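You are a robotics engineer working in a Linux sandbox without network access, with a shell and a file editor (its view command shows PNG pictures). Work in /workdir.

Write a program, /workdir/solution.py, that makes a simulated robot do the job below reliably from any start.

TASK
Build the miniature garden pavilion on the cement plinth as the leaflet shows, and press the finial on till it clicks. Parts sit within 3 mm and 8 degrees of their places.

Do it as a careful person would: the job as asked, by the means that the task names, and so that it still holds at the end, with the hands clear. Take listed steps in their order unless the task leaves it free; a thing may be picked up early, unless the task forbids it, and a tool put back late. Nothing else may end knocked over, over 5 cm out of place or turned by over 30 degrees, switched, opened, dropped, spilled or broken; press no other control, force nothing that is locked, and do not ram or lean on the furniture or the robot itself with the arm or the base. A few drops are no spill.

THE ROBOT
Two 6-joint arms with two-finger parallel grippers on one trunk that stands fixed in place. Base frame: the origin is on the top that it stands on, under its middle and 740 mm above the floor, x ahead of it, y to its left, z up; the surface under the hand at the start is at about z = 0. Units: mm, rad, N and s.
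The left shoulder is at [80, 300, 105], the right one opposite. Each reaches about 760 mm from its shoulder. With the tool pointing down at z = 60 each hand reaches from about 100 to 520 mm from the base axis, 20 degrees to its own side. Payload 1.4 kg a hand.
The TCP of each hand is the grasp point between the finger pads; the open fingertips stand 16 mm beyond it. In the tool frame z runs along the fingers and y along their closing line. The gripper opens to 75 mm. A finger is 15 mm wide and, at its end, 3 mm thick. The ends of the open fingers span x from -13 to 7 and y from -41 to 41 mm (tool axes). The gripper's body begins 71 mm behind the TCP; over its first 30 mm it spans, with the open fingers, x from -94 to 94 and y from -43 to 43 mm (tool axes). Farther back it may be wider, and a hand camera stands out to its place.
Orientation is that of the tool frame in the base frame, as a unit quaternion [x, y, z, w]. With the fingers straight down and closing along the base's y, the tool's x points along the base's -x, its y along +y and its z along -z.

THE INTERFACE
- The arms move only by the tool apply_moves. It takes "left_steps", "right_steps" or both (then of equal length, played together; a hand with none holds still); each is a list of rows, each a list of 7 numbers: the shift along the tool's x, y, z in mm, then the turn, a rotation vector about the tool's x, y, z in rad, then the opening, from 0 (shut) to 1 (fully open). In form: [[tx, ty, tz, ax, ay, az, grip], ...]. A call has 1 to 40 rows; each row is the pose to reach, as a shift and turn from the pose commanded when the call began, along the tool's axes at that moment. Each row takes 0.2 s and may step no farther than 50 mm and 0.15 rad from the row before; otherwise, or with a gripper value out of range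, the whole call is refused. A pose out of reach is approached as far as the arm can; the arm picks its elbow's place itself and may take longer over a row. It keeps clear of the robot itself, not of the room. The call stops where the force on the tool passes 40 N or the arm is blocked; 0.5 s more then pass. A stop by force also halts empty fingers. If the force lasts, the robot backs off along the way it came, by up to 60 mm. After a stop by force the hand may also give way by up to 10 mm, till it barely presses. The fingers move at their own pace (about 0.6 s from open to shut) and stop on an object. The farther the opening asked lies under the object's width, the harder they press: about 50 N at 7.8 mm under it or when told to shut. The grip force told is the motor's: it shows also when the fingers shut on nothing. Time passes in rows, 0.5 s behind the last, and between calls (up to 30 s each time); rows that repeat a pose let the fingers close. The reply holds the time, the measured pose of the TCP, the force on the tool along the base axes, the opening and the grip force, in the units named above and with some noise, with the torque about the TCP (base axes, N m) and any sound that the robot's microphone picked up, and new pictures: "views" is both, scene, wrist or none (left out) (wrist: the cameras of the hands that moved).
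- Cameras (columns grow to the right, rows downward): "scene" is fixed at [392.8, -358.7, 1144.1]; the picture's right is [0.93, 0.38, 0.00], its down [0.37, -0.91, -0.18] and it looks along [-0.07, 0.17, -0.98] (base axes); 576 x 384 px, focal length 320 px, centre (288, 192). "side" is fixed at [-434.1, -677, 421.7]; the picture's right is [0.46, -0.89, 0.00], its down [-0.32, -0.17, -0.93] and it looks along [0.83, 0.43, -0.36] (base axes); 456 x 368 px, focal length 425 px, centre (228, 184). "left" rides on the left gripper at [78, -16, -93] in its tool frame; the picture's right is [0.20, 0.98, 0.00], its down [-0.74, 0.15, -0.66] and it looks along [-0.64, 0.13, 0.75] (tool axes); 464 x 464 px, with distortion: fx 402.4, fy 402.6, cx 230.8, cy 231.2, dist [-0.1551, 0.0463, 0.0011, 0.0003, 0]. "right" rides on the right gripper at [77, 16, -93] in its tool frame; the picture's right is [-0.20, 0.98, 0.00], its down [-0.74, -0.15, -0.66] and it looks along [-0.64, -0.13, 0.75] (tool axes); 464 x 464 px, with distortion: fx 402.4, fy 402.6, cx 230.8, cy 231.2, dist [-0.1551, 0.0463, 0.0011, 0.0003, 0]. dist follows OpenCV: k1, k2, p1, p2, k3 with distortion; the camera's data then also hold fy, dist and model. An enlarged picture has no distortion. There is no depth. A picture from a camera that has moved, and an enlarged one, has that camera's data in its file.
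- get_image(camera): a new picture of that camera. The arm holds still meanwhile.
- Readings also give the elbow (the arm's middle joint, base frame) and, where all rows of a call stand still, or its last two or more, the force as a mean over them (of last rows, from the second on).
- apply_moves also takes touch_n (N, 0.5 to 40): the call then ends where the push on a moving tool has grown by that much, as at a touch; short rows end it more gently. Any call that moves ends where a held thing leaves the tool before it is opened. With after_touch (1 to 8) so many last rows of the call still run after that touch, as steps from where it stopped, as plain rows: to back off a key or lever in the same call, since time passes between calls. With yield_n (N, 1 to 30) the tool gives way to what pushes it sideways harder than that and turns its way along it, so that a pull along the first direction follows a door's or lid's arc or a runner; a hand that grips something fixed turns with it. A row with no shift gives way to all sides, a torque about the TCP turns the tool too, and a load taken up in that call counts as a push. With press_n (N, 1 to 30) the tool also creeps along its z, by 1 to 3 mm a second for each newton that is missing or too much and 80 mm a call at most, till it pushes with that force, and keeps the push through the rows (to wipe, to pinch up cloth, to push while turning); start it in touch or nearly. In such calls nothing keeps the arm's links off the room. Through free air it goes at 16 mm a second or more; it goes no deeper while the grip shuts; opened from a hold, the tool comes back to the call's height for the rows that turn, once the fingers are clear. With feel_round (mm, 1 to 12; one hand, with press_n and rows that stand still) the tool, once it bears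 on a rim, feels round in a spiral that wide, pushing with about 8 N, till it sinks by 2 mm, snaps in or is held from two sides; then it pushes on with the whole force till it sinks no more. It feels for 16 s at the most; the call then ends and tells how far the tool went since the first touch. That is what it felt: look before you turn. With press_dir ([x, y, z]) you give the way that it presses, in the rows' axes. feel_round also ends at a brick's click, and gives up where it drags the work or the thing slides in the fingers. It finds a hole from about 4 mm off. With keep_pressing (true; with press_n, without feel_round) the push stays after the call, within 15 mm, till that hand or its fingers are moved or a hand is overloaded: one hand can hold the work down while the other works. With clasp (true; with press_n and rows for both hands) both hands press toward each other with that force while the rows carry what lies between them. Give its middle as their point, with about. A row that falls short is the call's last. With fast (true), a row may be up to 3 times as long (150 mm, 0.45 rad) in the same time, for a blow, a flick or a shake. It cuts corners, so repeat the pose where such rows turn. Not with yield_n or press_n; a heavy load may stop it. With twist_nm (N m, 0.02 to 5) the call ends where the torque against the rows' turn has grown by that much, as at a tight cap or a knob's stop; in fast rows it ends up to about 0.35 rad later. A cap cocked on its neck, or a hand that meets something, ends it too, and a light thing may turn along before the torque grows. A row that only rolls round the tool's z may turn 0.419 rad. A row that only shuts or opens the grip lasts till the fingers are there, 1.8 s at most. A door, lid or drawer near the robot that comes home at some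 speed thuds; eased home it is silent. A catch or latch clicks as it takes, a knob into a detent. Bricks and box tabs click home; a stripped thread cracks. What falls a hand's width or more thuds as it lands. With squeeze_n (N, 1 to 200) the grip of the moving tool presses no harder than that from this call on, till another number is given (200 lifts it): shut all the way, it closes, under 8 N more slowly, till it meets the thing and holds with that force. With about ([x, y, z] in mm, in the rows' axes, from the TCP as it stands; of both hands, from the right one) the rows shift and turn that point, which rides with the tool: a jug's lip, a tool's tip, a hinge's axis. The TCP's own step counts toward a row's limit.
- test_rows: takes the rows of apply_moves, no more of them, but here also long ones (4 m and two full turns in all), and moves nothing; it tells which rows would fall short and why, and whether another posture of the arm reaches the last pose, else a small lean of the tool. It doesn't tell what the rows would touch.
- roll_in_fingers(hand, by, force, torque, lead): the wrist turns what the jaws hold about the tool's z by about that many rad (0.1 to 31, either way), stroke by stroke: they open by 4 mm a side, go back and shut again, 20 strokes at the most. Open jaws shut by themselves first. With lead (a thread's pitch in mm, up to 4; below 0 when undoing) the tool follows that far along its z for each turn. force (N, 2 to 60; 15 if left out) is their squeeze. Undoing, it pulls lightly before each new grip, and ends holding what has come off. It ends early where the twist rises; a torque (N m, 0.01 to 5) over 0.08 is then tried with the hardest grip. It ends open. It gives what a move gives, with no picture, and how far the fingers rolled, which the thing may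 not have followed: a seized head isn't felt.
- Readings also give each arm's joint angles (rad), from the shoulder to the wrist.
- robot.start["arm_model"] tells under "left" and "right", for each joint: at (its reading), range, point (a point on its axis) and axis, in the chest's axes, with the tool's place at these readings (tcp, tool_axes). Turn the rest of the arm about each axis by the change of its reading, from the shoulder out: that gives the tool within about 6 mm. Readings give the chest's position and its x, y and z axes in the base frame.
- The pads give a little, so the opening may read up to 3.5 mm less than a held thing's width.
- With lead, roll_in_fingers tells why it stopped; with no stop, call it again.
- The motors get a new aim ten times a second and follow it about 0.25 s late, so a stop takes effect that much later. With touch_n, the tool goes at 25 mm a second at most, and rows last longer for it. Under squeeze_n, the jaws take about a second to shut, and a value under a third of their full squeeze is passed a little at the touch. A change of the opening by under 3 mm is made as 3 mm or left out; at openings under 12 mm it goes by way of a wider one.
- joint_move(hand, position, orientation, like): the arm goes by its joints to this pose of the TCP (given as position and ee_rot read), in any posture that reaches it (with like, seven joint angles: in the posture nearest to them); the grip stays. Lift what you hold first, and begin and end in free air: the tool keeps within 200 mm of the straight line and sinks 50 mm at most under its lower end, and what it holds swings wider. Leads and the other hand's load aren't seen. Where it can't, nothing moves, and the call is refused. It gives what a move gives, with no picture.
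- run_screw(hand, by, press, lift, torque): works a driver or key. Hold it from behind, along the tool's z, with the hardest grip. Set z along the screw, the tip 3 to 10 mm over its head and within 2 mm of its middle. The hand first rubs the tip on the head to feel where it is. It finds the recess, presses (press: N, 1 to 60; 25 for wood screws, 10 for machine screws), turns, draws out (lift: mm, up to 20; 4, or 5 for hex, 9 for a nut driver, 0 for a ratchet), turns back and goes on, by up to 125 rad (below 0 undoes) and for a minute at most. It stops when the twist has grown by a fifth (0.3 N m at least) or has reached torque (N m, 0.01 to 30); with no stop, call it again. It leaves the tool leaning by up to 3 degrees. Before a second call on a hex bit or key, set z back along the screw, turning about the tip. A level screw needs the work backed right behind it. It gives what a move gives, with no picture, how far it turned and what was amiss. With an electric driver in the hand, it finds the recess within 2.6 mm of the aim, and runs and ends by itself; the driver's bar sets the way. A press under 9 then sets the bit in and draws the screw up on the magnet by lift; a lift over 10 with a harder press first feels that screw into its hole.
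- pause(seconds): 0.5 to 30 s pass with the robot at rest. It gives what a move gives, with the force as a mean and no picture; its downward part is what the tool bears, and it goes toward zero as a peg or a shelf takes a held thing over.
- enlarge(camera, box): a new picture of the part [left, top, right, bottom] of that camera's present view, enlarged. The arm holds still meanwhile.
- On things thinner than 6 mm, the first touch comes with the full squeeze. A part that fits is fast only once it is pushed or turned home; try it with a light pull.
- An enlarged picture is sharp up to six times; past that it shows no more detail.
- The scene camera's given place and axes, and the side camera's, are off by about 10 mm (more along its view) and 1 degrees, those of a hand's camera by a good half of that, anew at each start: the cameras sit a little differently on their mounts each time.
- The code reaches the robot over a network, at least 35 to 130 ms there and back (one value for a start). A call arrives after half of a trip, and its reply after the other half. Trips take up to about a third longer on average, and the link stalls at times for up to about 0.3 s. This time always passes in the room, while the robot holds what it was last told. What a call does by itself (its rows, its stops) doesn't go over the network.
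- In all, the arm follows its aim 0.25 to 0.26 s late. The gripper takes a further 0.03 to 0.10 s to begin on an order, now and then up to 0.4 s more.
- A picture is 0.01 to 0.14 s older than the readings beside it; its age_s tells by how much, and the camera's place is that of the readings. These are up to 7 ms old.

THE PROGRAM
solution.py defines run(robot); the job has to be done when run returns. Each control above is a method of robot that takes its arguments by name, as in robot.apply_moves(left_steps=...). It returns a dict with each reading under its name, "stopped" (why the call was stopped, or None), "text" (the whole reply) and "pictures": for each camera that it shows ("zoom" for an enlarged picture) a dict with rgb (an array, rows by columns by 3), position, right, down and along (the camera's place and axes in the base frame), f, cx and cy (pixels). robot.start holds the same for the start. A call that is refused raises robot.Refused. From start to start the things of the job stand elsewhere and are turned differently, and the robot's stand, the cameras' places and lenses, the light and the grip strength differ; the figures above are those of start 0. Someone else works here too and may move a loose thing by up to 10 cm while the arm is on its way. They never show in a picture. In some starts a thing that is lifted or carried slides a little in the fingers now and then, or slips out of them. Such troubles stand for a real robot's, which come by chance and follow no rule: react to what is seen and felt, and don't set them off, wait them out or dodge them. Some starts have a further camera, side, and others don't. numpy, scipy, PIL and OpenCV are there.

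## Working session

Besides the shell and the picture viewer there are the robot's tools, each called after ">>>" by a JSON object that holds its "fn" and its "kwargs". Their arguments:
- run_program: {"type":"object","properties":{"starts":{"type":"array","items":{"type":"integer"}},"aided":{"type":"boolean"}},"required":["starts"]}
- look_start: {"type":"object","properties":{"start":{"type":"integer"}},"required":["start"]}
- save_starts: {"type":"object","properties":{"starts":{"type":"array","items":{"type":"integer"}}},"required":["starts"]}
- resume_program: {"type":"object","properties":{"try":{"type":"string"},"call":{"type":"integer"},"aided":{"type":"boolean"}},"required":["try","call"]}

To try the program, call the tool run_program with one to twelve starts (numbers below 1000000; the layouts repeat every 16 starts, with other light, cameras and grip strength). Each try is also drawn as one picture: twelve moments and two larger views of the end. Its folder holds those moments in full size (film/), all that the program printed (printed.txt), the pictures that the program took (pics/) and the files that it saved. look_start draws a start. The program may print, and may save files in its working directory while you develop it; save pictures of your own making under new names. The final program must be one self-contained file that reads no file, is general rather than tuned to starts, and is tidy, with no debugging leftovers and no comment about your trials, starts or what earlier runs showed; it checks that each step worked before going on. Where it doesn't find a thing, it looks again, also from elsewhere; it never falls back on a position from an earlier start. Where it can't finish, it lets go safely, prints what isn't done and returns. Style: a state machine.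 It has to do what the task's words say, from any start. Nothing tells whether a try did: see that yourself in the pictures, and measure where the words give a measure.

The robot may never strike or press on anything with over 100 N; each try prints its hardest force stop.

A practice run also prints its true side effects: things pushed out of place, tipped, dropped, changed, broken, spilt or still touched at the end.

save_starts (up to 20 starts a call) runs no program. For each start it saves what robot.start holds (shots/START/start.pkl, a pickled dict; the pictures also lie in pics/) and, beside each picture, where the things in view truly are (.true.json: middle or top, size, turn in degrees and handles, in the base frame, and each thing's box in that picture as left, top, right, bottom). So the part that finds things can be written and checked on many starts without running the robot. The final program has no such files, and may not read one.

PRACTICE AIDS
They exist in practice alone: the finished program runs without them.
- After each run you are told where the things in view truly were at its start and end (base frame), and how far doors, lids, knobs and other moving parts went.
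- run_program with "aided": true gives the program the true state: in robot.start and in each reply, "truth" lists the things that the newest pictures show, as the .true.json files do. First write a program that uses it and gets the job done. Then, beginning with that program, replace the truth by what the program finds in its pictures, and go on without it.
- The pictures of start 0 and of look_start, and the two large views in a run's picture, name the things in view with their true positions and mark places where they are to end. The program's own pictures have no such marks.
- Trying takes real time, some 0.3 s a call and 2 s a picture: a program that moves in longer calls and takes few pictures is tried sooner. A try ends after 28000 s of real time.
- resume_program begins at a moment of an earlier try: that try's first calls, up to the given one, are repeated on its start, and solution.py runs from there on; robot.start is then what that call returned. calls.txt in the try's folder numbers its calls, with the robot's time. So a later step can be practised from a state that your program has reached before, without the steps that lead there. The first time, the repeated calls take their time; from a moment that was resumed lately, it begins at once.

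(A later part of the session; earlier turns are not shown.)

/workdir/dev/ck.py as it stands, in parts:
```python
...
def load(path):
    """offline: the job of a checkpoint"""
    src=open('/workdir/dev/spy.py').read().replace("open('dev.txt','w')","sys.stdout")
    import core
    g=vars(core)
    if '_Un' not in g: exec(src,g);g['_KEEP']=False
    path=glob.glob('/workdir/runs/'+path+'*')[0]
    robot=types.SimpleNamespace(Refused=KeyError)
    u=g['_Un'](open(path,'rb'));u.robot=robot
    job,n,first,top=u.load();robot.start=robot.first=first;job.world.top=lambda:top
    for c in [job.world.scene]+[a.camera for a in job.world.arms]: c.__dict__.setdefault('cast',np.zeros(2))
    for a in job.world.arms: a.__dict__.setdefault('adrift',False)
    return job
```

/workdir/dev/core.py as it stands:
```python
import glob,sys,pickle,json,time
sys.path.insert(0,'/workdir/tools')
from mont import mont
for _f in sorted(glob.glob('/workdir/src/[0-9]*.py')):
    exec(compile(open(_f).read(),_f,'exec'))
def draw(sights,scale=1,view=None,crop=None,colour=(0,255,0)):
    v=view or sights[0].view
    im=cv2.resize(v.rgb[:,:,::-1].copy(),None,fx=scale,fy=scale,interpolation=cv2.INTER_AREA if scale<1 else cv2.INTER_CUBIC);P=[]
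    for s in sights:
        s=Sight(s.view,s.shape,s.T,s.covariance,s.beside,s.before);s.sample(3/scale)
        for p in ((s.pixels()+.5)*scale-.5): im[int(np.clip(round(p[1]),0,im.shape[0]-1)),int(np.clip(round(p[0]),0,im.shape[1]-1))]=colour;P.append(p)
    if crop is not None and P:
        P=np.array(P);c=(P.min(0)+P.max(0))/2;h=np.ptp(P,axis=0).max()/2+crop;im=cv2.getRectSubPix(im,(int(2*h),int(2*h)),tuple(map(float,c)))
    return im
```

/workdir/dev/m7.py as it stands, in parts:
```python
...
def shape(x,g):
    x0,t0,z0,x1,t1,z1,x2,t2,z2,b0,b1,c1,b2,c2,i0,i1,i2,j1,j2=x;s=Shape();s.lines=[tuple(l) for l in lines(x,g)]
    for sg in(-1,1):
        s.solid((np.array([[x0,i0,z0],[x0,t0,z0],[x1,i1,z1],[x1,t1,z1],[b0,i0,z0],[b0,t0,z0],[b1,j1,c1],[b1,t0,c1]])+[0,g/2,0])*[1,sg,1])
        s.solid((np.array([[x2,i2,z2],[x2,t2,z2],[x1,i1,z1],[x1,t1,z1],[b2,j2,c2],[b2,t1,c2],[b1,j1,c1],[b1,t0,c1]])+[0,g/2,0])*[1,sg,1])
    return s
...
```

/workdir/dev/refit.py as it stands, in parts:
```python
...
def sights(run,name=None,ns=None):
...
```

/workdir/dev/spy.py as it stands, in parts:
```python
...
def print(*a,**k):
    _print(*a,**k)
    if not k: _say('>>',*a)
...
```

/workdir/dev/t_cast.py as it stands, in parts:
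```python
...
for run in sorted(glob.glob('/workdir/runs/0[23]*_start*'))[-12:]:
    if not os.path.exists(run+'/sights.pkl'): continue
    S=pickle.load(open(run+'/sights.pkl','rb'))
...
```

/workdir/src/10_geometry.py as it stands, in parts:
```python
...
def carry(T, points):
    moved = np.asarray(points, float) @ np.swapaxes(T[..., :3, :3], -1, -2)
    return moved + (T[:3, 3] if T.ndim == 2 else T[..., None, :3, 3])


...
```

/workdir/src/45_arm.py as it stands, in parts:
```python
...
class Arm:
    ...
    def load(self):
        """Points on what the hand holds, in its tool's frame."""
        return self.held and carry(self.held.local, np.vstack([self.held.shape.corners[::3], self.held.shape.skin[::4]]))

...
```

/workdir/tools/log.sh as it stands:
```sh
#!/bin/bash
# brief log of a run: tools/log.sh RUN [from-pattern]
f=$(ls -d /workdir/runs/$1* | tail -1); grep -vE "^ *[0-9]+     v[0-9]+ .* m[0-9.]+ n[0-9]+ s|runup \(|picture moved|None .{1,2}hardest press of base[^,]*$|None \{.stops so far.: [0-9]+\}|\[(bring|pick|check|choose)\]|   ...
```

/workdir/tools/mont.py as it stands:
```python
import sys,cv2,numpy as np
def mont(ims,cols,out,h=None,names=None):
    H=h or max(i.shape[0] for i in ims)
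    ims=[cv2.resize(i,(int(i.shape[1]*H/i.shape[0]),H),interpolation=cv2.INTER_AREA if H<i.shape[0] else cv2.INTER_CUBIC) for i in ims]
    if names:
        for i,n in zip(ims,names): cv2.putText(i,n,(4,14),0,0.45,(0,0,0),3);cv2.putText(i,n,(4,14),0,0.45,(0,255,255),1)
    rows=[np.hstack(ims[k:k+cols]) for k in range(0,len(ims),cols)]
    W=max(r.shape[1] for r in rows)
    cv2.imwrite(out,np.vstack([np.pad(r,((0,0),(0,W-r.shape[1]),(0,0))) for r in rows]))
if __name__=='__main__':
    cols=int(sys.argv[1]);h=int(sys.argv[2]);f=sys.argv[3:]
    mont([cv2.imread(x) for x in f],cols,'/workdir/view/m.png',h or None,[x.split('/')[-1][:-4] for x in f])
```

View /workdir/runs/039_start84/film.png

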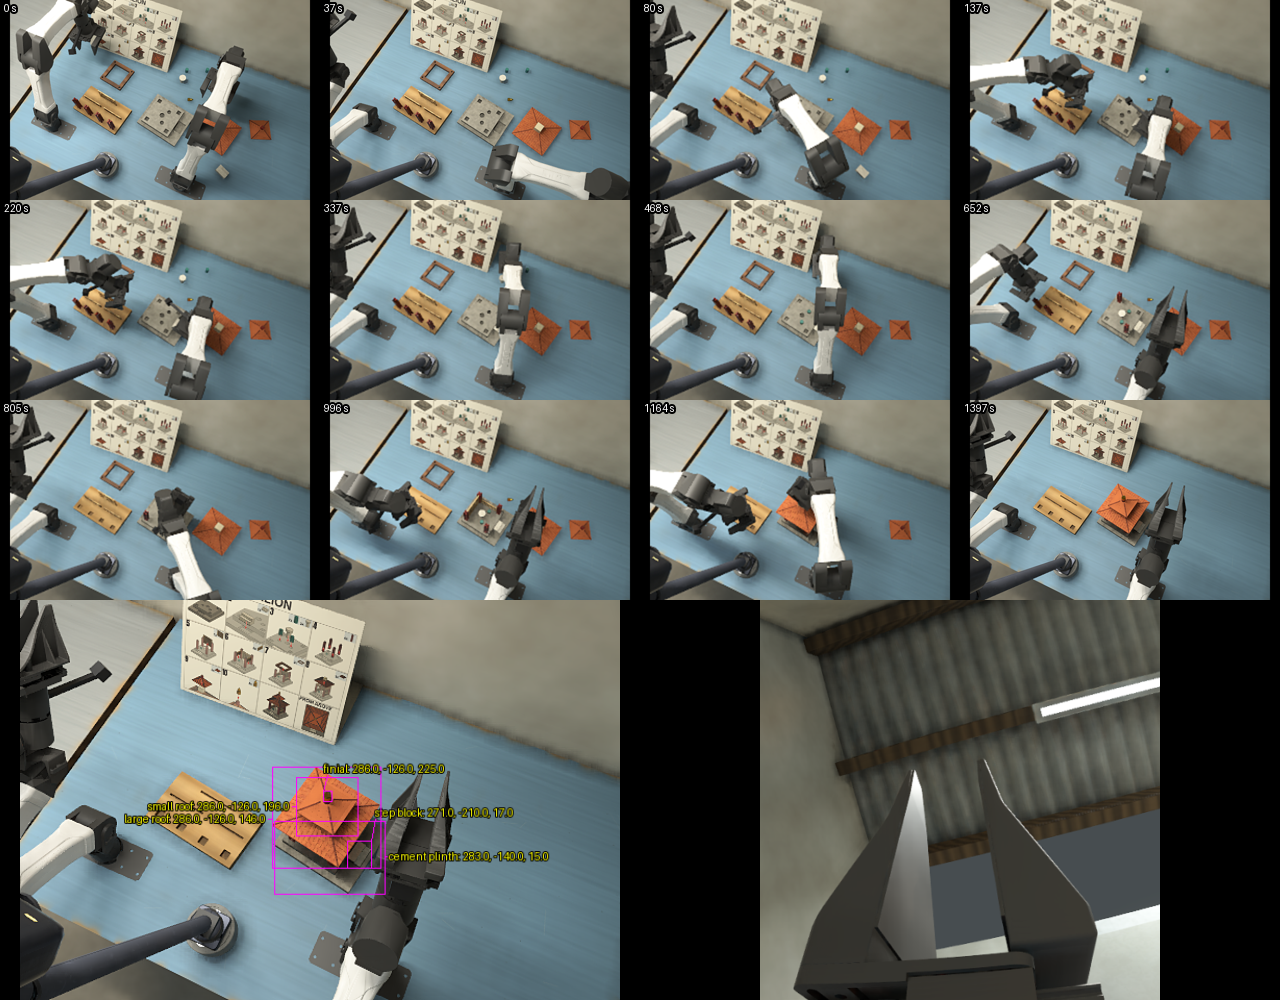

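```bash
cd /workdir && for s in 81 83 94 84; do echo "== $s"; grep -E "checked|errand" runs/039_start$s/dev.txt | sed "s|  *| |g" | tail -13 | cut -c1-150; done; cat src/25_parts.py
```

```text
== 81
 517 errand low railing right tilt 20 hold (0.0 0.0 25.0) cost 6.9 drop 0 place (-50.0 0.0 30.0)
 566 checked (-0.1 0.8 0.4 1.7 -0.1 -0.0) at (213.4 -42.8 46.1)
 566 errand low railing right tilt 40 hold (26.0 0.0 25.0) cost 8.6 drop 0 place (50.0 0.0 30.0)
 630 checked (0.2 -0.2 0.1 -0.7 0.0 -0.1) at (211.1 -143.3 45.9)
 631 errand beam frame left tilt 20 hold (0.0 -50.5 9.5) cost 7.4 drop 0 place (0.0 0.0 110.0)
 666 checked (0.3 0.3 0.4 0.0 -0.1 -0.1) at (213.1 -93.8 116.2)
 666 errand large roof right tilt 30 hold (0.0 0.0 50.0) cost 7.2 drop 0 place (0.0 0.0 114.0)
 709 checked (0.1 0.8 0.7 -0.0 -0.2 -0.1) at (213.5 -93.3 146.5)
 709 errand small roof right tilt 30 hold (0.0 0.0 35.0) cost 7.3 drop 0 place (0.0 0.0 171.5)
 756 checked (-0.3 1.5 0.0 -0.0 -0.3 0.1) at (214.6 -93.0 195.8)
 756 errand finial right tilt 70 hold (0.0 0.0 10.0) cost 10.9 drop 0 place (0.0 0.0 211.5)
 786 errand finial right tilt 60 hold (0.0 0.0 10.0) cost 12.7 drop 0 place (0.0 0.0 211.5)
 876 checked (0.3 2.3 -1.3 0.2 0.1 -0.0) at (215.0 -93.7 223.5)
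== 83
 679 checked (-0.1 -0.2 -0.2 0.3 -0.0 -0.5) at (322.5 133.0 45.8)
 680 errand beam frame left tilt 10 hold (0.0 50.5 8.0) cost 7.0 drop 0 place (0.0 0.0 110.0)
 730 checked (0.0 0.2 0.6 0.0 -0.1 -0.2) at (323.9 83.4 116.5)
 730 errand large roof right tilt 40 hold (0.0 0.0 50.0) cost 7.6 drop 0 place (0.0 0.0 114.0)
 744 errand large roof left tilt 50 hold (0.0 0.0 50.0) cost 8.8 drop 0 place (0.0 0.0 114.0)
 808 checked (-0.3 1.0 0.2 0.0 -0.2 -0.1) at (324.6 83.8 146.0)
 809 errand small roof right tilt 40 hold (0.0 0.0 35.0) cost 7.6 drop 0 place (0.0 0.0 171.5)
 853 checked (-0.5 1.5 -0.2 -0.1 -0.5 0.1) at (325.5 84.3 195.6)
 854 errand finial right tilt 60 hold (0.0 0.0 10.0) cost 10.3 drop 0 place (0.0 0.0 211.5)
 882 errand finial right tilt 80 hold (0.0 0.0 10.0) cost 12.3 drop 0 place (0.0 0.0 211.5)
 936 checked (-3.0 0.8 0.6 0.2 0.4 150.1) at (324.5 85.8 225.4)
 936 errand finial left tilt 30 hold (0.0 0.0 18.5) cost 2.3 drop 0.0 place (0.0 0.0 211.5)
 978 checked (-2.7 0.6 0.2 0.1 -0.4 0.0) at (325.8 85.2 225.0)
== 94
 669 checked (-0.0 -0.0 0.1 -0.5 0.0 -0.2) at (526.1 -172.6 46.1)
 673 errand low railing right tilt 20 hold (0.0 0.0 25.0) cost 7.5 drop 0 place (-50.0 0.0 30.0)
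 738 checked (-0.2 0.5 0.3 -0.8 -0.2 0.2) at (429.3 -146.2 46.2)
 739 errand beam frame right tilt 20 hold (0.0 -50.5 9.5) cost 8.4 drop 0 place (0.0 0.0 110.0)
 777 checked (0.1 0.3 0.5 0.0 -0.0 0.1) at (478.3 -159.1 116.4)
 777 errand large roof right tilt 30 hold (0.0 0.0 50.0) cost 7.5 drop 0 place (0.0 0.0 114.0)
 817 checked (0.9 0.6 0.4 -0.0 -0.0 -0.2) at (479.3 -159.1 146.3)
 818 errand small roof right tilt 30 hold (0.0 0.0 35.0) cost 7.5 drop 0 place (0.0 0.0 171.5)
 872 checked (0.9 0.8 -0.1 0.0 0.0 -0.3) at (479.2 -159.3 195.7)
 873 errand finial right tilt 90 hold (0.0 0.0 10.0) cost 8.7 drop 0 place (0.0 0.0 211.5)
 914 checked (1.1 1.1 0.6 0.1 0.0 14.7) at (479.4 -158.7 225.4)
 914 errand finial right tilt 40 hold (0.0 0.0 18.5) cost 3.0 drop 0.0 place (0.0 0.0 211.5)
 958 checked (1.2 1.0 0.0 0.0 0.1 0.0) at (480.1 -159.1 224.8)
== 84
 701 checked (0.1 0.1 0.3 -0.6 -0.0 -0.0) at (347.5 -123.5 46.1)
 702 errand low railing left tilt 20 hold (0.0 0.0 25.0) cost 7.0 drop 0 place (-50.0 0.0 30.0)
 745 checked (-0.2 0.5 -0.1 -0.1 -0.0 0.2) at (248.6 -109.6 45.7)
 746 errand beam frame left tilt 20 hold (0.0 -50.5 9.5) cost 7.8 drop 0 place (0.0 0.0 110.0)
 783 checked (-0.2 0.0 0.5 -0.0 0.1 0.2) at (298.3 -116.3 116.3)
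 783 errand large roof right tilt 30 hold (0.0 0.0 50.0) cost 7.3 drop 0 place (0.0 0.0 114.0)
 828 checked (0.1 -0.2 0.2 0.1 -0.0 0.3) at (297.9 -117.1 146.0)
 828 errand small roof right tilt 40 hold (0.0 0.0 35.0) cost 7.6 drop 0 place (0.0 0.0 171.5)
 873 checked (-0.0 -0.7 0.2 -0.2 -0.4 0.2) at (297.8 -117.3 196.0)
 873 errand finial right tilt 60 hold (0.0 0.0 10.0) cost 10.9 drop 0 place (0.0 0.0 211.5)
 949 checked (-1.8 0.4 -2.3 -0.4 0.3 45.2) at (296.4 -115.9 222.4)
 949 errand finial left tilt 40 hold (0.0 0.0 18.5) cost 2.7 drop 0.0 place (0.0 0.0 211.5)
 990 checked (-1.0 -0.7 -0.3 -0.2 0.2 -0.0) at (297.3 -117.3 224.4)


# ----------------------------------------------------------------------------
# The kit, and the leaflet's steps. Each thing's origin is under its middle;
# the plinth's is under the middle of the posts, with the step toward -y.
# ----------------------------------------------------------------------------

CORNERS = square(100)
TIER = 30.0


def plinth_shape():
    shape = Shape().block(rectangle(164, 194, 0, -15), 0, 14.5).block(square(136), 14.5, TIER)
    for x, y in CORNERS:
        shape.rim(square(17, x, y), TIER)
    for radius, x, y in (8.6, -29, -14), (8.6, 29, -14), (10.6, 0, 4):
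        shape.rim(circle(radius, x, y), TIER)
    return shape.rim(rectangle(47.6, 33.2, 0, -87.2), 14.5)


def step_shape():
    shape = Shape().filler(rectangle(46, 32), 0, 12).filler(rectangle(46, 18, 0, 7), 12, 20)
    profile = np.array([(-16, 1), (-16, 12), (-2, 12), (-2, 20), (16, 20), (16, 1), (-16, 1)])
    ends = [np.c_[np.full(len(profile), x), profile] for x in (-23, 23)]
    shape.lines += list(zip(*ends))[:-1]
    return shape.stroke(ends[0]).stroke(ends[1])


def post_shape():
    shape = Shape().block(square(16), 1, 12, top=False, sides=False).filler(square(14), 0, 1).filler(square(8), 12, 88)
    for x, y in square(2):
        shape.filler(square(5.5, 5.25 * x, 5.25 * y), 12, 91)
        shape.stroke(np.array([(8 * x, 8 * y, 1), (8 * x, 8 * y, 91)]))
        shape.stroke(np.array([(8 * x, 2.5 * y, 12), (8 * x, 2.5 * y, 91), (8 * x, 8 * y, 91),
                               (2.5 * x, 8 * y, 91), (2.5 * x, 8 * y, 12)]))
    return shape.lathe([(3.3, 88), (3.3, 98), (1.7, 100)], [2])


def frame_shape():
    shape = Shape()
    for width in 118, 84:
        shape.rim(square(width), 0).rim(square(width), 12)
        shape.lines += list(zip(at_height(square(width), 0), at_height(square(width), 12)))
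    for side in -50.5, 50.5:
        shape.filler(rectangle(118, 17, 0, side), 0, 12).filler(rectangle(17, 118, side, 0), 0, 12)
    for x, y in CORNERS:
        shape.rim(circle(4, x, y, 16), 12)
    return shape


def large_roof_shape():
    shape = Shape().block(square(82.8), 2, 8, top=False).filler(square(79), 0, 2).block(square(156), 8, 12)
    shape.loft(square(156), 12, square(90), 22, False, False, False).loft(square(90), 22, square(30), 41, False, False, False)
    return shape.block(square(30), 41, 62.6, foot=False).filler(square(27.2), 62.6, 64)


def small_roof_shape():
    shape = Shape().block(square(86), 0, 4).loft(square(86), 4, square(17.6), 25.5, False, False, False)
    return shape.lathe([(8, 25.5), (8, 40), (2.37, 40), (2.37, 47.5), (1.1, 49)], [0, 1])


def finial_shape():
    return Shape().lathe([(7.5, 0), (7.5, 10.4), (4.4, 13.5), (6.5, 16.6), (0.7, 27)], [0, 1, 3])


def leaflet_shape():
    low, high = rectangle(420, 193), rectangle(420, 2, 0, 57)
    face = np.vstack([at_height(low[:2], 0), at_height(high[1::-1], 265), at_height(low[:1], 0)])
    return Shape().solid(at_height(low, 0), at_height(high, 265)).stroke(face)


class Colour:
    def __init__(self, hues, saturations, least_light=0):
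        self.hues, self.saturations, self.least_light = hues, saturations, least_light

    def is_like(self, other):
        return all(a[0] < b[1] and b[0] < a[1] for a, b in ((self.hues, other.hues), (self.saturations, other.saturations)))

    def mask(self, view):
        hue, saturation, light = view.colours
        return (((hue - self.hues[0]) % 360 <= self.hues[1] - self.hues[0]) & (light > self.least_light)
                & (saturation >= self.saturations[0]) & (saturation <= self.saturations[1]))


TOP = Colour((197, 245), (0.12, 0.6))
GREY = Colour((0, 360), (0, 0.15), 65)
GREEN = Colour((140, 197), (0.25, 9))
RED = Colour((-20, 40), (0.22, 9))
ORANGE = Colour((15, 46), (0.38, 9))
BROWN = Colour((0, 55), (0.11, 0.55))
PINE = Colour((45, 80), (0.18, 9))
GOLD = Colour((62, 100), (0.3, 9))


class Kind:
    """turns: how often it looks the same in a turn about z (ROUND: always).
    holds: where it can be pinched, as the first arguments of Grasp.
    lying: the turns, in degrees, that take it from upright to the other ways in which it lies still."""

    def __init__(self, name, shape, colour, turns, holds=(), lying=()):
        self.name, self.shape, self.colour, self.turns, self.holds = name, shape, colour, turns, holds
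        self.rests = [shape.resting(turn(vector * DEG)) for vector in (0 * Z, *lying)]

    def equals(self, T):
        return T @ flat_pose(0, 0, 0, np.arange(self.turns) * 2 * np.pi / self.turns)

    def yaws(self, rest, last):
        """The turns on the top that are worth trying in a search, around the last one; the leaflet faces the robot."""
        middle, half = (-90 * DEG, 45) if self is LEAFLET else (last, 180 / self.turns if lean_of(rest) < 0.1 else 180)
        return middle + np.arange(-half, half + 1, 15 if self.shape.radius < 60 else 7.5) * DEG


def nearest_equal(kind, T, near):
    """Of the poses in which a thing at T looks the same, the one that is turned least against near."""
    angle = yaw_of(inverse(T) @ near)
    step = 2 * np.pi / kind.turns
    return T @ flat_pose(0, 0, 0, angle if kind.turns == ROUND else round(angle / step) * step)


ROUND = 24
PLINTH = Kind("plinth", plinth_shape(), GREY, 1)
RACK = Kind("parts holder", Shape().block(rectangle(230, 130), 0, 18), PINE, 2)
LEAFLET = Kind("leaflet", leaflet_shape(), GREY, 1)
STEP = Kind("step block", step_shape(), GREY, 1,
            [(0, 7, z, way, 46, cost) for z, cost in ((12, 0), (15.5, 1)) for way in (90, -90)]
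            + [(0, 7, 17.5, way, 18, 2) for way in (0, 180)] + [(0, 0, 8, way, 32, 1) for way in (0, 180)],
            [-90 * X, 90 * Y, -90 * Y])
STOOL = Kind("drum stool", Shape().lathe([(7.1, 0), (7.85, 0.7), (7.85, 23.6), (7.1, 25)], [1, 2, 3]), GREEN, ROUND,
             [(0, 0, 16, 0, 15.8, 0), (0, 0, 19.5, 0, 15.8, 0.7)], [90 * Y])
TABLE = Kind("miniature table", Shape().lathe([(10, 0), (10, 28), (15.6, 28), (15.6, 37)], [0, 2, 3]), GREY, ROUND,
             [(0, 0, 30, 0, 31.2, 0), (0, 0, 33, 0, 31.2, 0.7)], [79 * Y, 180 * Y])
POST = Kind("grooved post", post_shape(), RED, 4,
            [(0, 0, z, 0, 16, cost) for z, cost in ((42, 0.3), (58, 0), (76, 0.6))], [90 * Y])
SCREEN = Kind("lattice screen", Shape().block(rectangle(90.4, 4), 0, 70), PINE, 2,
              [(x, 0, z, 0, 4, abs(x) / 60 + cost) for x in (-26, 0, 26) for z, cost in ((24, 0.3), (42, 0), (58, 0.2))], [90 * X])
RAILING = Kind("low railing", Shape().block(rectangle(90.4, 4), 0, 32), PINE, 2,
               [(x, 0, z, 0, 4, abs(x) / 60 + cost) for x in (-26, 0, 26) for z, cost in ((21, 0), (25, 0.3))], [90 * X])
FRAME = Kind("beam frame", frame_shape(), BROWN, 4,
             [(0, y, z, 0, 17, cost) for y in (-50.5, 50.5) for z, cost in ((6, 0), (8, 0.4), (9.5, 1.5))])
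LARGE_ROOF = Kind("large roof", large_roof_shape(), ORANGE, 4, [(0, 0, 50, 0, 30, 0), (0, 0, 54, 0, 30, 0.5)])
SMALL_ROOF = Kind("small roof", small_roof_shape(), ORANGE, 4,
                  [(0, 0, z, way, 16, cost) for z, cost in ((32, 0), (35, 0.6)) for way in range(0, 90, 15)])
FINIAL = Kind("finial", finial_shape(), GOLD, ROUND, [(0, 0, 10, 0, 15, 0), (0, 0, 7.5, 90, 27, 2, 1), (0, 0, 7.5, -90, 27, 2, 1)], [97 * Y])


class Place:
    """A part's place; depth: how far it sinks from where it first meets its seat; on: the parts that make the seat."""

    def __init__(self, kind, x, y, z, depth, on=None, degrees=0):
        self.kind, self.T, self.depth, self.on = kind, flat_pose(x, y, z, degrees * DEG), depth, on


LEAFLET_STEPS = [
    [Place(STEP, 0, -87.2, 7, 7.5)],
    [Place(STOOL, -29, -14, 18, 12), Place(STOOL, 29, -14, 18, 12), Place(TABLE, 0, 4, 18, 12)],
    [Place(POST, x, y, 18, 12) for x, y in CORNERS],
    [Place(SCREEN, 0, 50, TIER, 80, POST)],
    [Place(RAILING, x, 0, TIER, 80, POST, 90) for x in (-50, 50)],
    [Place(FRAME, 0, 0, 110, 8, POST)],
    [Place(LARGE_ROOF, 0, 0, 114, 8, FRAME)],
    [Place(SMALL_ROOF, 0, 0, 171.5, 6.5, LARGE_ROOF)],
    [Place(FINIAL, 0, 0, 211.5, 9, SMALL_ROOF)],
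]
RACK_SLOTS = ([Place(POST, x, -45, 6, 12) for x in (-90, -30, 30, 90)]
              + [Place(RAILING, x, 5, 6, 12) for x in (-55, 55)] + [Place(SCREEN, 0, 47, 6, 12)])
```

```bash
cd /workdir && ls shots | head -30; f=$(ls shots/*/pics/*scene*.true.json | head -1); head -c 1500 $f; echo; cat dev/truth.py | head -30
```

```text
0
1
10
11
12
13
14
15
2
3
4
42
48
5
54
55
56
57
59
6
62
7
8
9
{"time_s": 0.0, "things": [{"name": "cement plinth", "centre": [510.0, -194.0, 15.0], "size": [164.0, 194.0, 30.0], "yaw": -82.0, "tilt": 0, "foot_top_z": [0.0, 30.0], "box": [313, 186, 371, 244]}, {"name": "step block", "centre": [376.0, -632.0, 10.0], "size": [46.0, 32.0, 20.0], "yaw": 25.0, "tilt": 0, "foot_top_z": [0.0, 20.0], "box": [249, 312, 263, 324]}, {"name": "miniature table", "centre": [354.0, -449.0, 19.0], "size": [31.0, 31.0, 37.0], "yaw": 28.0, "tilt": 0, "foot_top_z": [0.0, 37.0], "box": [266, 261, 276, 270]}, {"name": "drum stool", "centre": [397.0, -544.0, 13.0], "size": [16.0, 16.0, 25.0], "yaw": -108.0, "tilt": 0, "foot_top_z": [0.0, 25.0]}, {"name": "drum stool", "centre": [521.0, -589.0, 13.0], "size": [16.0, 16.0, 25.0], "yaw": 21.0, "tilt": 0, "foot_top_z": [0.0, 25.0]}, {"name": "grooved post", "centre": [255.0, 179.0, 56.0], "size": [16.0, 16.0, 100.0], "yaw": -117.0, "tilt": 0, "foot_top_z": [6.0, 106.0], "box": [309, 85, 317, 101]}, {"name": "grooved post", "centre": [227.0, 126.0, 56.0], "size": [16.0, 16.0, 100.0], "yaw": -117.0, "tilt": 0, "foot_top_z": [6.0, 106.0], "box": [297, 96, 304, 111]}, {"name": "grooved post", "centre": [200.0, 73.0, 56.0], "size": [16.0, 16.0, 100.0], "yaw": -117.0, "tilt": 0, "foot_top_z": [6.0, 106.0], "box": [285, 106, 291, 121]}, {"name": "grooved post", "centre": [172.0, 19.0, 56.0], "size": [16.0, 16.0, 100.0], "yaw":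 -117.0, "tilt": 0, "foot_top_z": [6.0, 106.0], "box": [272, 116, 279, 131]}, {"name": "low rai
from core import *
NAMES={'cement plinth':PLINTH,'step block':STEP,'miniature table':TABLE,'drum stool':STOOL,'grooved post':POST,'low railing':RAILING,'lattice screen':SCREEN,'beam frame':FRAME,'large roof':LARGE_ROOF,'small roof':SMALL_ROOF,'finial':FINIAL,'parts holder':RACK,'leaflet':LEAFLET}
def true_pose(t):
    k=NAMES[t['name']];x,y,z=t['centre'];T=flat_pose(x,y,t['foot_top_z'][0],t['yaw']*DEG)
    if k is PLINTH: T=T@flat_pose(0,15)
    if k is FINIAL and t['tilt']>45: T=pose(spin(Z,t['yaw']*DEG)@spin(Y,t['tilt']*DEG),[x,y,6.5])@flat_pose(0,0,-13.5)
    return k,T
def layout(n):
    d={}
    for f in glob.glob(f'/workdir/shots/{n%16}/pics/*.true.json'):
        for x in json.load(open(f))['things']: d[(x['name'],tuple(x['centre']))]=x
    L=[true_pose(t) for t in d.values()]
    if not any(k is RACK for k,_ in L): L.append((RACK,[T for k,T in L if k is SCREEN][0]@flat_pose(0,-47,-6)))
    if n%16 in LEAF and not any(k is LEAFLET for k,_ in L): x,y,a=LEAF[n%16];L.append((LEAFLET,flat_pose(x,y,0,a*DEG)))
    return L
LEAF={3:(597,305,-89),14:(625,294,-93),12:(638,151,-86)}
def start(n): return pickle.load(open(f'/workdir/shots/{n%16}/start.pkl','rb'))
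```

```bash
cd /workdir && tools/log.sh 039_start81 "errand finial" 150 | head -70
```

```text
 756 errand finial right tilt 70 hold (0.0 0.0 10.0) cost 10.9 drop 0 place (0.0 0.0 211.5)
 761 find finial True (272.9 -326.9 7.0) yaw -25 lean 97
 775 >> reach: the fingers do not come to the finial
 775 [recover] t=1253 call=837
 776 [survey] t=1256 call=839
 786 errand finial right tilt 60 hold (0.0 0.0 10.0) cost 12.7 drop 0 place (0.0 0.0 211.5)
 791 find finial True (272.7 -326.9 7.0) yaw -25 lean 97
 800 around (1.5 0.2 -2.0 0.2 0.1 -0.1) runups 4
 802 grip 0 13.8
 808 v384 small roof None m0.36 n35 (0.00 0.00)
 815 v387 finial False m0.55 n44 (0.62 0.78)
 820 v390 finial False m0.54 n42 (0.62 0.81)
 820 watcher (-133 329 38) own (-78 -105 -27)
 824 v392 finial False m0.58 n44 (0.61 0.83)
 828 v394 finial False m0.56 n42 (0.61 0.83)
 837 hover ->dip call=898 (0.2 -0.8 0.8 -0.1 -1.0 -0.2) F(1.0 -0.5 1.1) runups 4 aim (0.0 0.0)
 841 dip ->sink call=901 (1.0 -0.6 -6.7 -0.5 1.3 -0.2) F(0.7 -1.0 1.0) 
 845 sink ->press call=904 (-0.4 -0.2 -7.7 -0.3 1.0 -0.2) F(-0.7 -0.1 2.3) 
 845 [press] t=1358 call=904
 847 lean (-0.0 -0.0 -2.0) lag (0.8 -0.4 0.0 -0.1 0.9 0.3) tool (210.5 -102.9 228.3) F(0.5 -0.1 0.8)
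 848 lean (-0.0 -0.0 -4.0) lag (0.8 -0.1 0.4 1.4 0.9 0.3) tool (211.2 -103.1 227.5) F(-1.1 1.6 1.2)
 850 lean (-0.0 -0.0 -6.0) lag (0.8 0.2 1.0 2.6 1.0 0.4) tool (211.0 -103.3 227.7) F(-0.5 0.0 2.8)
 851 lean (-0.0 -0.0 -8.0) lag (0.8 0.3 1.7 3.8 0.9 0.6) tool (211.4 -103.2 226.4) F(-0.3 0.7 6.3)
 853 lean (-0.0 -0.0 -10.0) lag (0.5 0.6 1.9 5.4 0.8 0.8) tool (211.1 -102.3 225.2) F(0.7 0.0 6.2)
 855 lean (-0.0 -0.0 -12.0) lag (0.5 0.8 2.5 6.8 0.7 0.9) tool (211.5 -102.5 225.2) F(0.6 -0.4 7.0)
 856 lean (-0.0 -0.0 -14.0) lag (0.5 1.3 2.7 8.6 0.7 0.9) tool (212.1 -102.4 224.9) F(-0.6 1.4 9.5)
 858 lean (-0.0 -0.0 -16.0) lag (0.5 1.5 3.2 10.2 0.6 1.0) tool (212.6 -102.1 225.2) F(-1.2 -0.4 11.0)
 859 lean (-0.0 -0.0 -18.0) lag (0.4 1.7 3.7 11.6 0.4 0.9) tool (212.3 -102.2 224.4) F(-0.7 0.1 12.9)
 861 lean (-0.0 -0.0 -20.0) lag (0.0 1.8 4.3 13.1 0.1 0.7) tool (211.8 -100.7 224.6) F(-0.6 -1.5 14.9)
 862 SOUND ['heard: snap']
 862 !! apply_moves None {'heard': 'snap'}
 876 >> The finial is in its place.
 876 checked (0.3 2.3 -1.3 0.2 0.1 -0.0) at (215.0 -93.7 223.5)
 876 [put_away] t=1386 call=923
 879 [report] t=1397 call=925
 879 >> The pavilion is built, and the finial has clicked on.
 879 END 925 calls 1 tries
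```

```bash
cd /workdir && sed -n '/errand finial right tilt 70/,/recover/p' runs/039_start81/dev.txt | sed "s|  *| |g" | cut -c1-130; echo; sed -n '/errand finial right tilt 60/,/recover/p' runs/039_start83/dev.txt | sed "s|  *| |g" | cut -c1-130
```

```text
 756 errand finial right tilt 70 hold (0.0 0.0 10.0) cost 10.9 drop 0 place (0.0 0.0 211.5)
 756 [pick] t=1205 call=814
 758 grip 37 36.6
 760 picture moved (2.3 0.4 -0.0 -0.0 -0.0 0.0)
 761 v364 finial m0.71 n54 s2 (0.4 -0.3 -0.9 -0.2 0.1 -0.0)
 761 v364 finial m0.69 n55 s0 (0.5 0.1 0.1 -0.3 0.1 -0.0)
 761 find finial True (272.9 -326.9 7.0) yaw -25 lean 97
 762 picture moved (0.9 0.1 -0.1 0.0 0.0 0.0)
 762 v365 finial m0.72 n59 s0 (0.4 0.0 0.1 0.1 0.1 0.0)
 763 v366 finial m0.70 n66 s0 (0.4 0.1 0.2 0.0 0.1 -0.0)
 764 runup (0.37 -0.49 0.12 0.14 0.09 0.42) (-0.2 1.5 1.8)
 765 v367 finial m0.74 n66 s0 (0.4 -0.2 0.2 0.0 0.0 0.0)
 766 runup (-0.07 -0.34 -0.07 0.28 -0.08 0.23) (0.1 0.1 2.0)
 766 v368 finial m0.74 n67 s1 (0.2 -0.3 0.4 0.0 0.0 0.0)
 767 runup (-0.01 -0.26 -0.30 0.39 -0.31 0.12) (1.1 0.7 2.4)
 768 v369 finial m0.71 n67 s1 (0.2 0.2 -0.1 0.0 -0.0 0.0)
 769 runup (0.03 -0.26 -0.42 0.31 0.05 0.21) (1.7 -0.3 2.2)
 769 v370 finial m0.73 n67 s0 (0.2 -0.0 -0.0 -0.0 -0.0 0.0)
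 771 runup (0.20 -0.26 -0.73 0.15 0.15 0.22) (3.9 -0.4 2.2)
 771 v371 finial m0.75 n65 s1 (0.2 -0.0 -0.2 0.0 -0.0 -0.0)
 772 runup (0.03 -0.21 -0.78 0.16 -0.17 -0.12) (4.1 -0.5 2.2)
 772 v372 finial m0.75 n68 s0 (0.1 0.1 -0.0 -0.0 -0.0 0.0)
 773 runup (0.01 -0.31 -0.67 0.20 -0.08 -0.02) (3.5 -0.6 2.5)
 774 v373 finial m0.74 n68 s0 (0.1 -0.1 0.3 -0.0 -0.0 -0.0)
 775 runup (-0.06 -0.36 -0.57 0.10 -0.18 0.21) (3.5 -0.4 2.3)
 775 >> reach: the fingers do not come to the finial
 775 [recover] t=1253 call=837

 854 errand finial right tilt 60 hold (0.0 0.0 10.0) cost 10.3 drop 0 place (0.0 0.0 211.5)
 854 [pick] t=1264 call=975
 854 grip 37 36.8
 857 picture moved (1.7 1.0 -0.1 0.0 0.0 0.1)
 857 v380 finial m0.66 n52 s0 (0.5 -0.2 0.3 0.3 -0.1 0.0)
 857 v380 finial m0.66 n52 s0 (0.7 0.0 0.1 0.2 -0.2 0.0)
 857 find finial True (272.7 -101.8 7.0) yaw -83 lean 97
 858 v381 finial m0.67 n60 s1 (0.7 -0.1 0.3 -0.1 -0.1 -0.0)
 860 v382 finial m0.68 n62 s1 (0.7 -0.1 -0.1 -0.1 0.0 -0.0)
 861 runup (0.05 0.17 -0.50 0.73 -0.38 -0.10) (-0.0 1.0 1.6)
 861 v383 finial m0.69 n63 s1 (0.6 -0.2 0.1 0.2 0.1 0.0)
 862 runup (0.42 -0.25 0.01 -0.08 -0.35 0.48) (-0.8 2.4 1.8)
 863 v384 finial m0.72 n63 s1 (0.6 -0.0 -0.2 0.0 0.1 -0.0)
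 864 runup (-0.05 -0.13 -0.00 0.05 -0.54 -0.02) (-0.2 0.8 1.8)
 864 v385 finial m0.71 n63 s1 (0.4 -0.2 0.1 0.1 0.1 -0.0)
 865 runup (-0.05 0.14 -0.24 -0.14 -0.81 0.22) (1.3 1.7 2.3)
 866 v386 finial m0.73 n61 s1 (0.4 -0.0 -0.1 -0.0 0.0 -0.0)
 867 runup (0.16 0.07 -0.44 0.20 -0.50 0.27) (1.2 2.0 2.4)
 867 v387 finial m0.73 n62 s0 (0.4 -0.2 -0.0 -0.0 0.1 -0.0)
 868 runup (0.19 0.04 -0.19 -0.11 -0.70 0.29) (0.5 2.3 2.2)
 869 v388 finial m0.70 n62 s0 (0.4 -0.0 -0.0 0.0 0.1 -0.0)
 870 runup (0.10 0.09 -0.27 -0.01 -0.79 0.01) (0.5 2.1 2.4)
 870 v389 finial m0.69 n61 s0 (0.4 -0.1 0.0 0.0 0.1 -0.0)
 871 runup (-0.05 -0.27 0.29 -0.93 -0.86 0.25) (1.1 1.7 2.5)
 871 >> reach: the fingers do not come to the finial
 871 [recover] t=1304 call=997
```

```bash
cd /workdir && python3 - <<'E'
import cv2,numpy as np,json,glob
ims=[]
for run,n in (('039_start81',368),('039_start83',385),('039_start81',400)):
    r=cv2.imread(f'runs/{run}/r{n}.jpg');v=cv2.imread(f'runs/{run}/v{n}.jpg')
    g=(v[...,1]>200)&(v[...,0]<90)&(v[...,2]<90)
    ys,xs=np.nonzero(g);cx,cy=int(np.median(xs)),int(np.median(ys))
    h=105
    a=cv2.resize(v[max(cy-h,0):cy+h,max(cx-h,0):cx+h],(420,420),interpolation=cv2.INTER_CUBIC)
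    k=v.shape[0]/r.shape[0]
    b=cv2.resize(r[int(max(cy-h,0)/k):int((cy+h)/k),int(max(cx-h,0)/k):int((cx+h)/k)],(420,420),interpolation=cv2.INTER_CUBIC)
    ims.append(np.vstack([a,b]))
cv2.imwrite('view/m.png',np.hstack(ims))
for f in glob.glob('shots/1/pics/*scene*.true.json'):
    print([t for t in json.load(open(f))['things'] if t['name']=='finial'])
E
```

```text
numpy/_core/fromnumeric.py:3860: RuntimeWarning: Mean of empty slice.
  return _methods._mean(a, axis=axis, dtype=dtype,
numpy/_core/_methods.py:144: RuntimeWarning: invalid value encountered in scalar divide
  ret = ret.dtype.type(ret / rcount)
Traceback (most recent call last):
  File "<stdin>", line 6, in <module>
ValueError: cannot convert float NaN to integer
```

View /workdir/view/m.png

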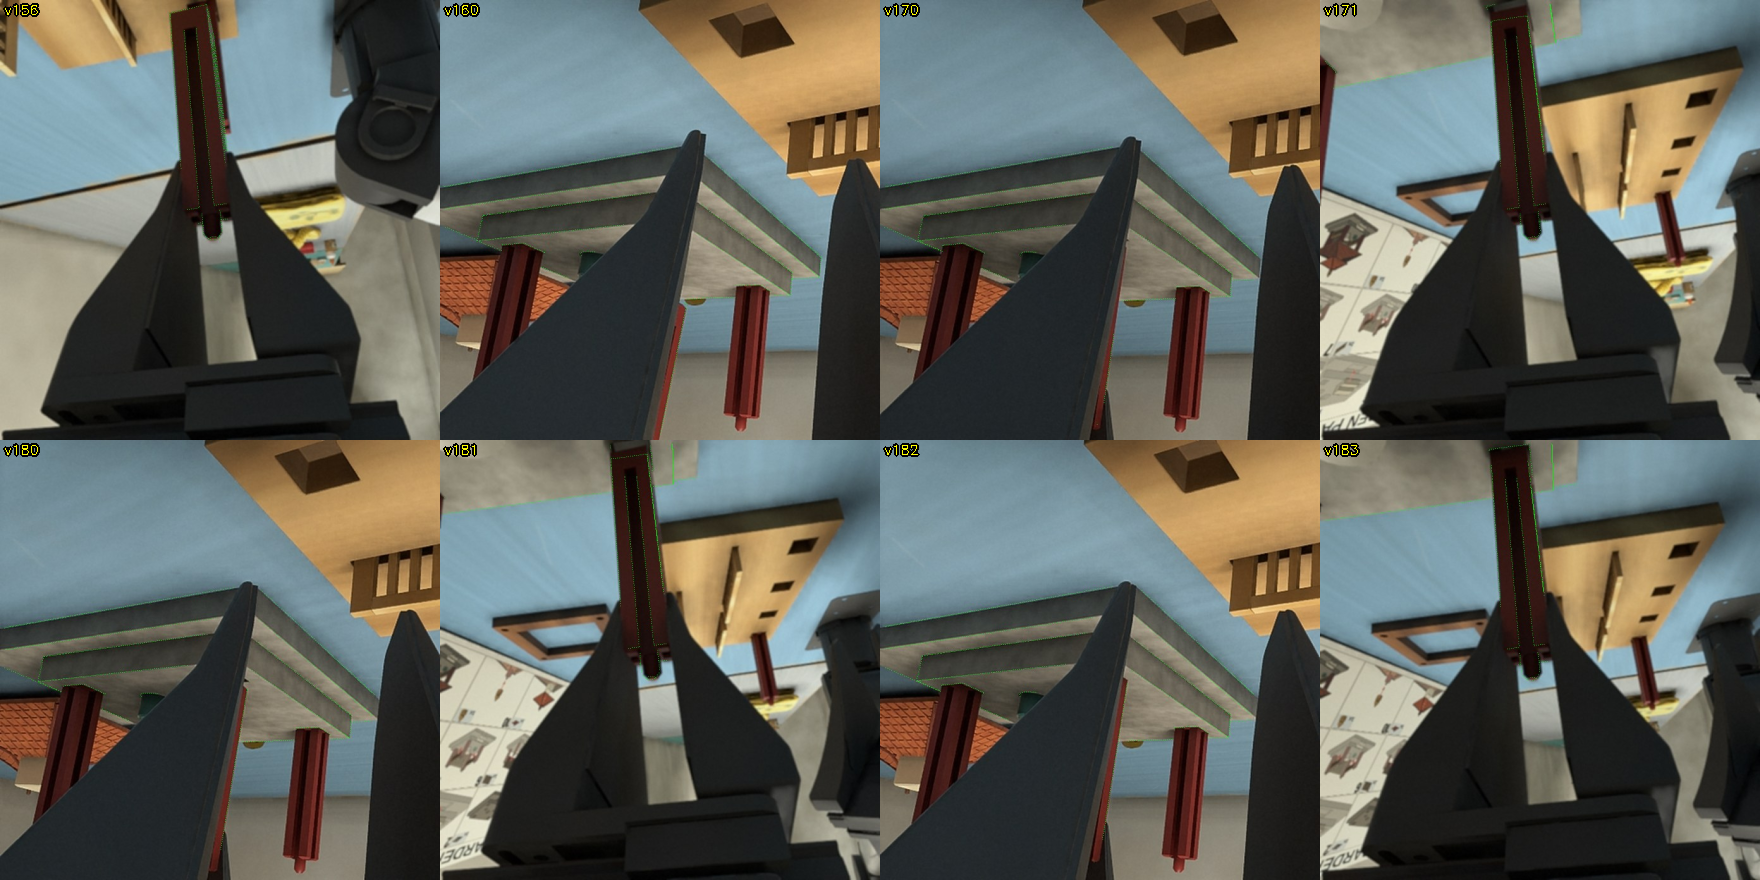

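```bash
cd /workdir && cat > tools/zoom.py <<'E'
#!/usr/bin/env python3
"""zoom.py NAME HALF run:n ... -> view/m.png : raw and overlay crops around a thing's sight"""
import sys,pickle,cv2,numpy as np,os
sys.path.insert(0,'/workdir/dev')
from core import *
name,half=sys.argv[1],float(sys.argv[2]);cols=[]
if os.path.exists('/workdir/view/m.png'): os.remove('/workdir/view/m.png')
kind=[k for k in globals().values() if isinstance(k,Kind) and name in k.name][0]
for a in sys.argv[3:]:
    run,n=a.split(':');n=int(n);d=glob.glob('/workdir/runs/'+run+'*')[0]
    s=[s for s in pickle.load(open(d+'/sights.pkl','rb')) if s['n']==n and name in s['name']][-1]
    p=carry(s['T'],kind.shape.middle);c=p[:2]/p[2]*s['f']+s['centre'];h=half*s['f']/p[2]
    r=cv2.imread(f'{d}/r{n:03d}.jpg');v=cv2.imread(f'{d}/v{n:03d}.jpg');out=[]
    for im in v,r:
        k=im.shape[0]/r.shape[0];z=400/(2*h*k)
        M=np.array([[z,0,200-z*((c[0]+.5)*k-.5)],[0,z,200-z*((c[1]+.5)*k-.5)]])
        out.append(cv2.warpAffine(im,M,(400,400),flags=cv2.INTER_CUBIC))
    cv2.putText(out[0],a,(3,14),0,.5,(0,255,255));cols.append(np.vstack(out))
cv2.imwrite('/workdir/view/m.png',np.hstack(cols))
E
python3 tools/zoom.py finial 22 039_start81:368 039_start83:385 039_start81:387 039_start81:392; python3 - <<'E'
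import json,glob
for f in glob.glob('/workdir/shots/1/pics/*scene*.true.json'):
    print([t for t in json.load(open(f))['things'] if t['name']=='finial'])
E
```

```text
[{'name': 'finial', 'centre': [267.0, -324.0, 7.0], 'size': [15.0, 15.0, 27.0], 'yaw': -25.0, 'tilt': 97, 'foot_top_z': [-2.0, 16.0], 'box': [419, 222, 426, 231]}]
```

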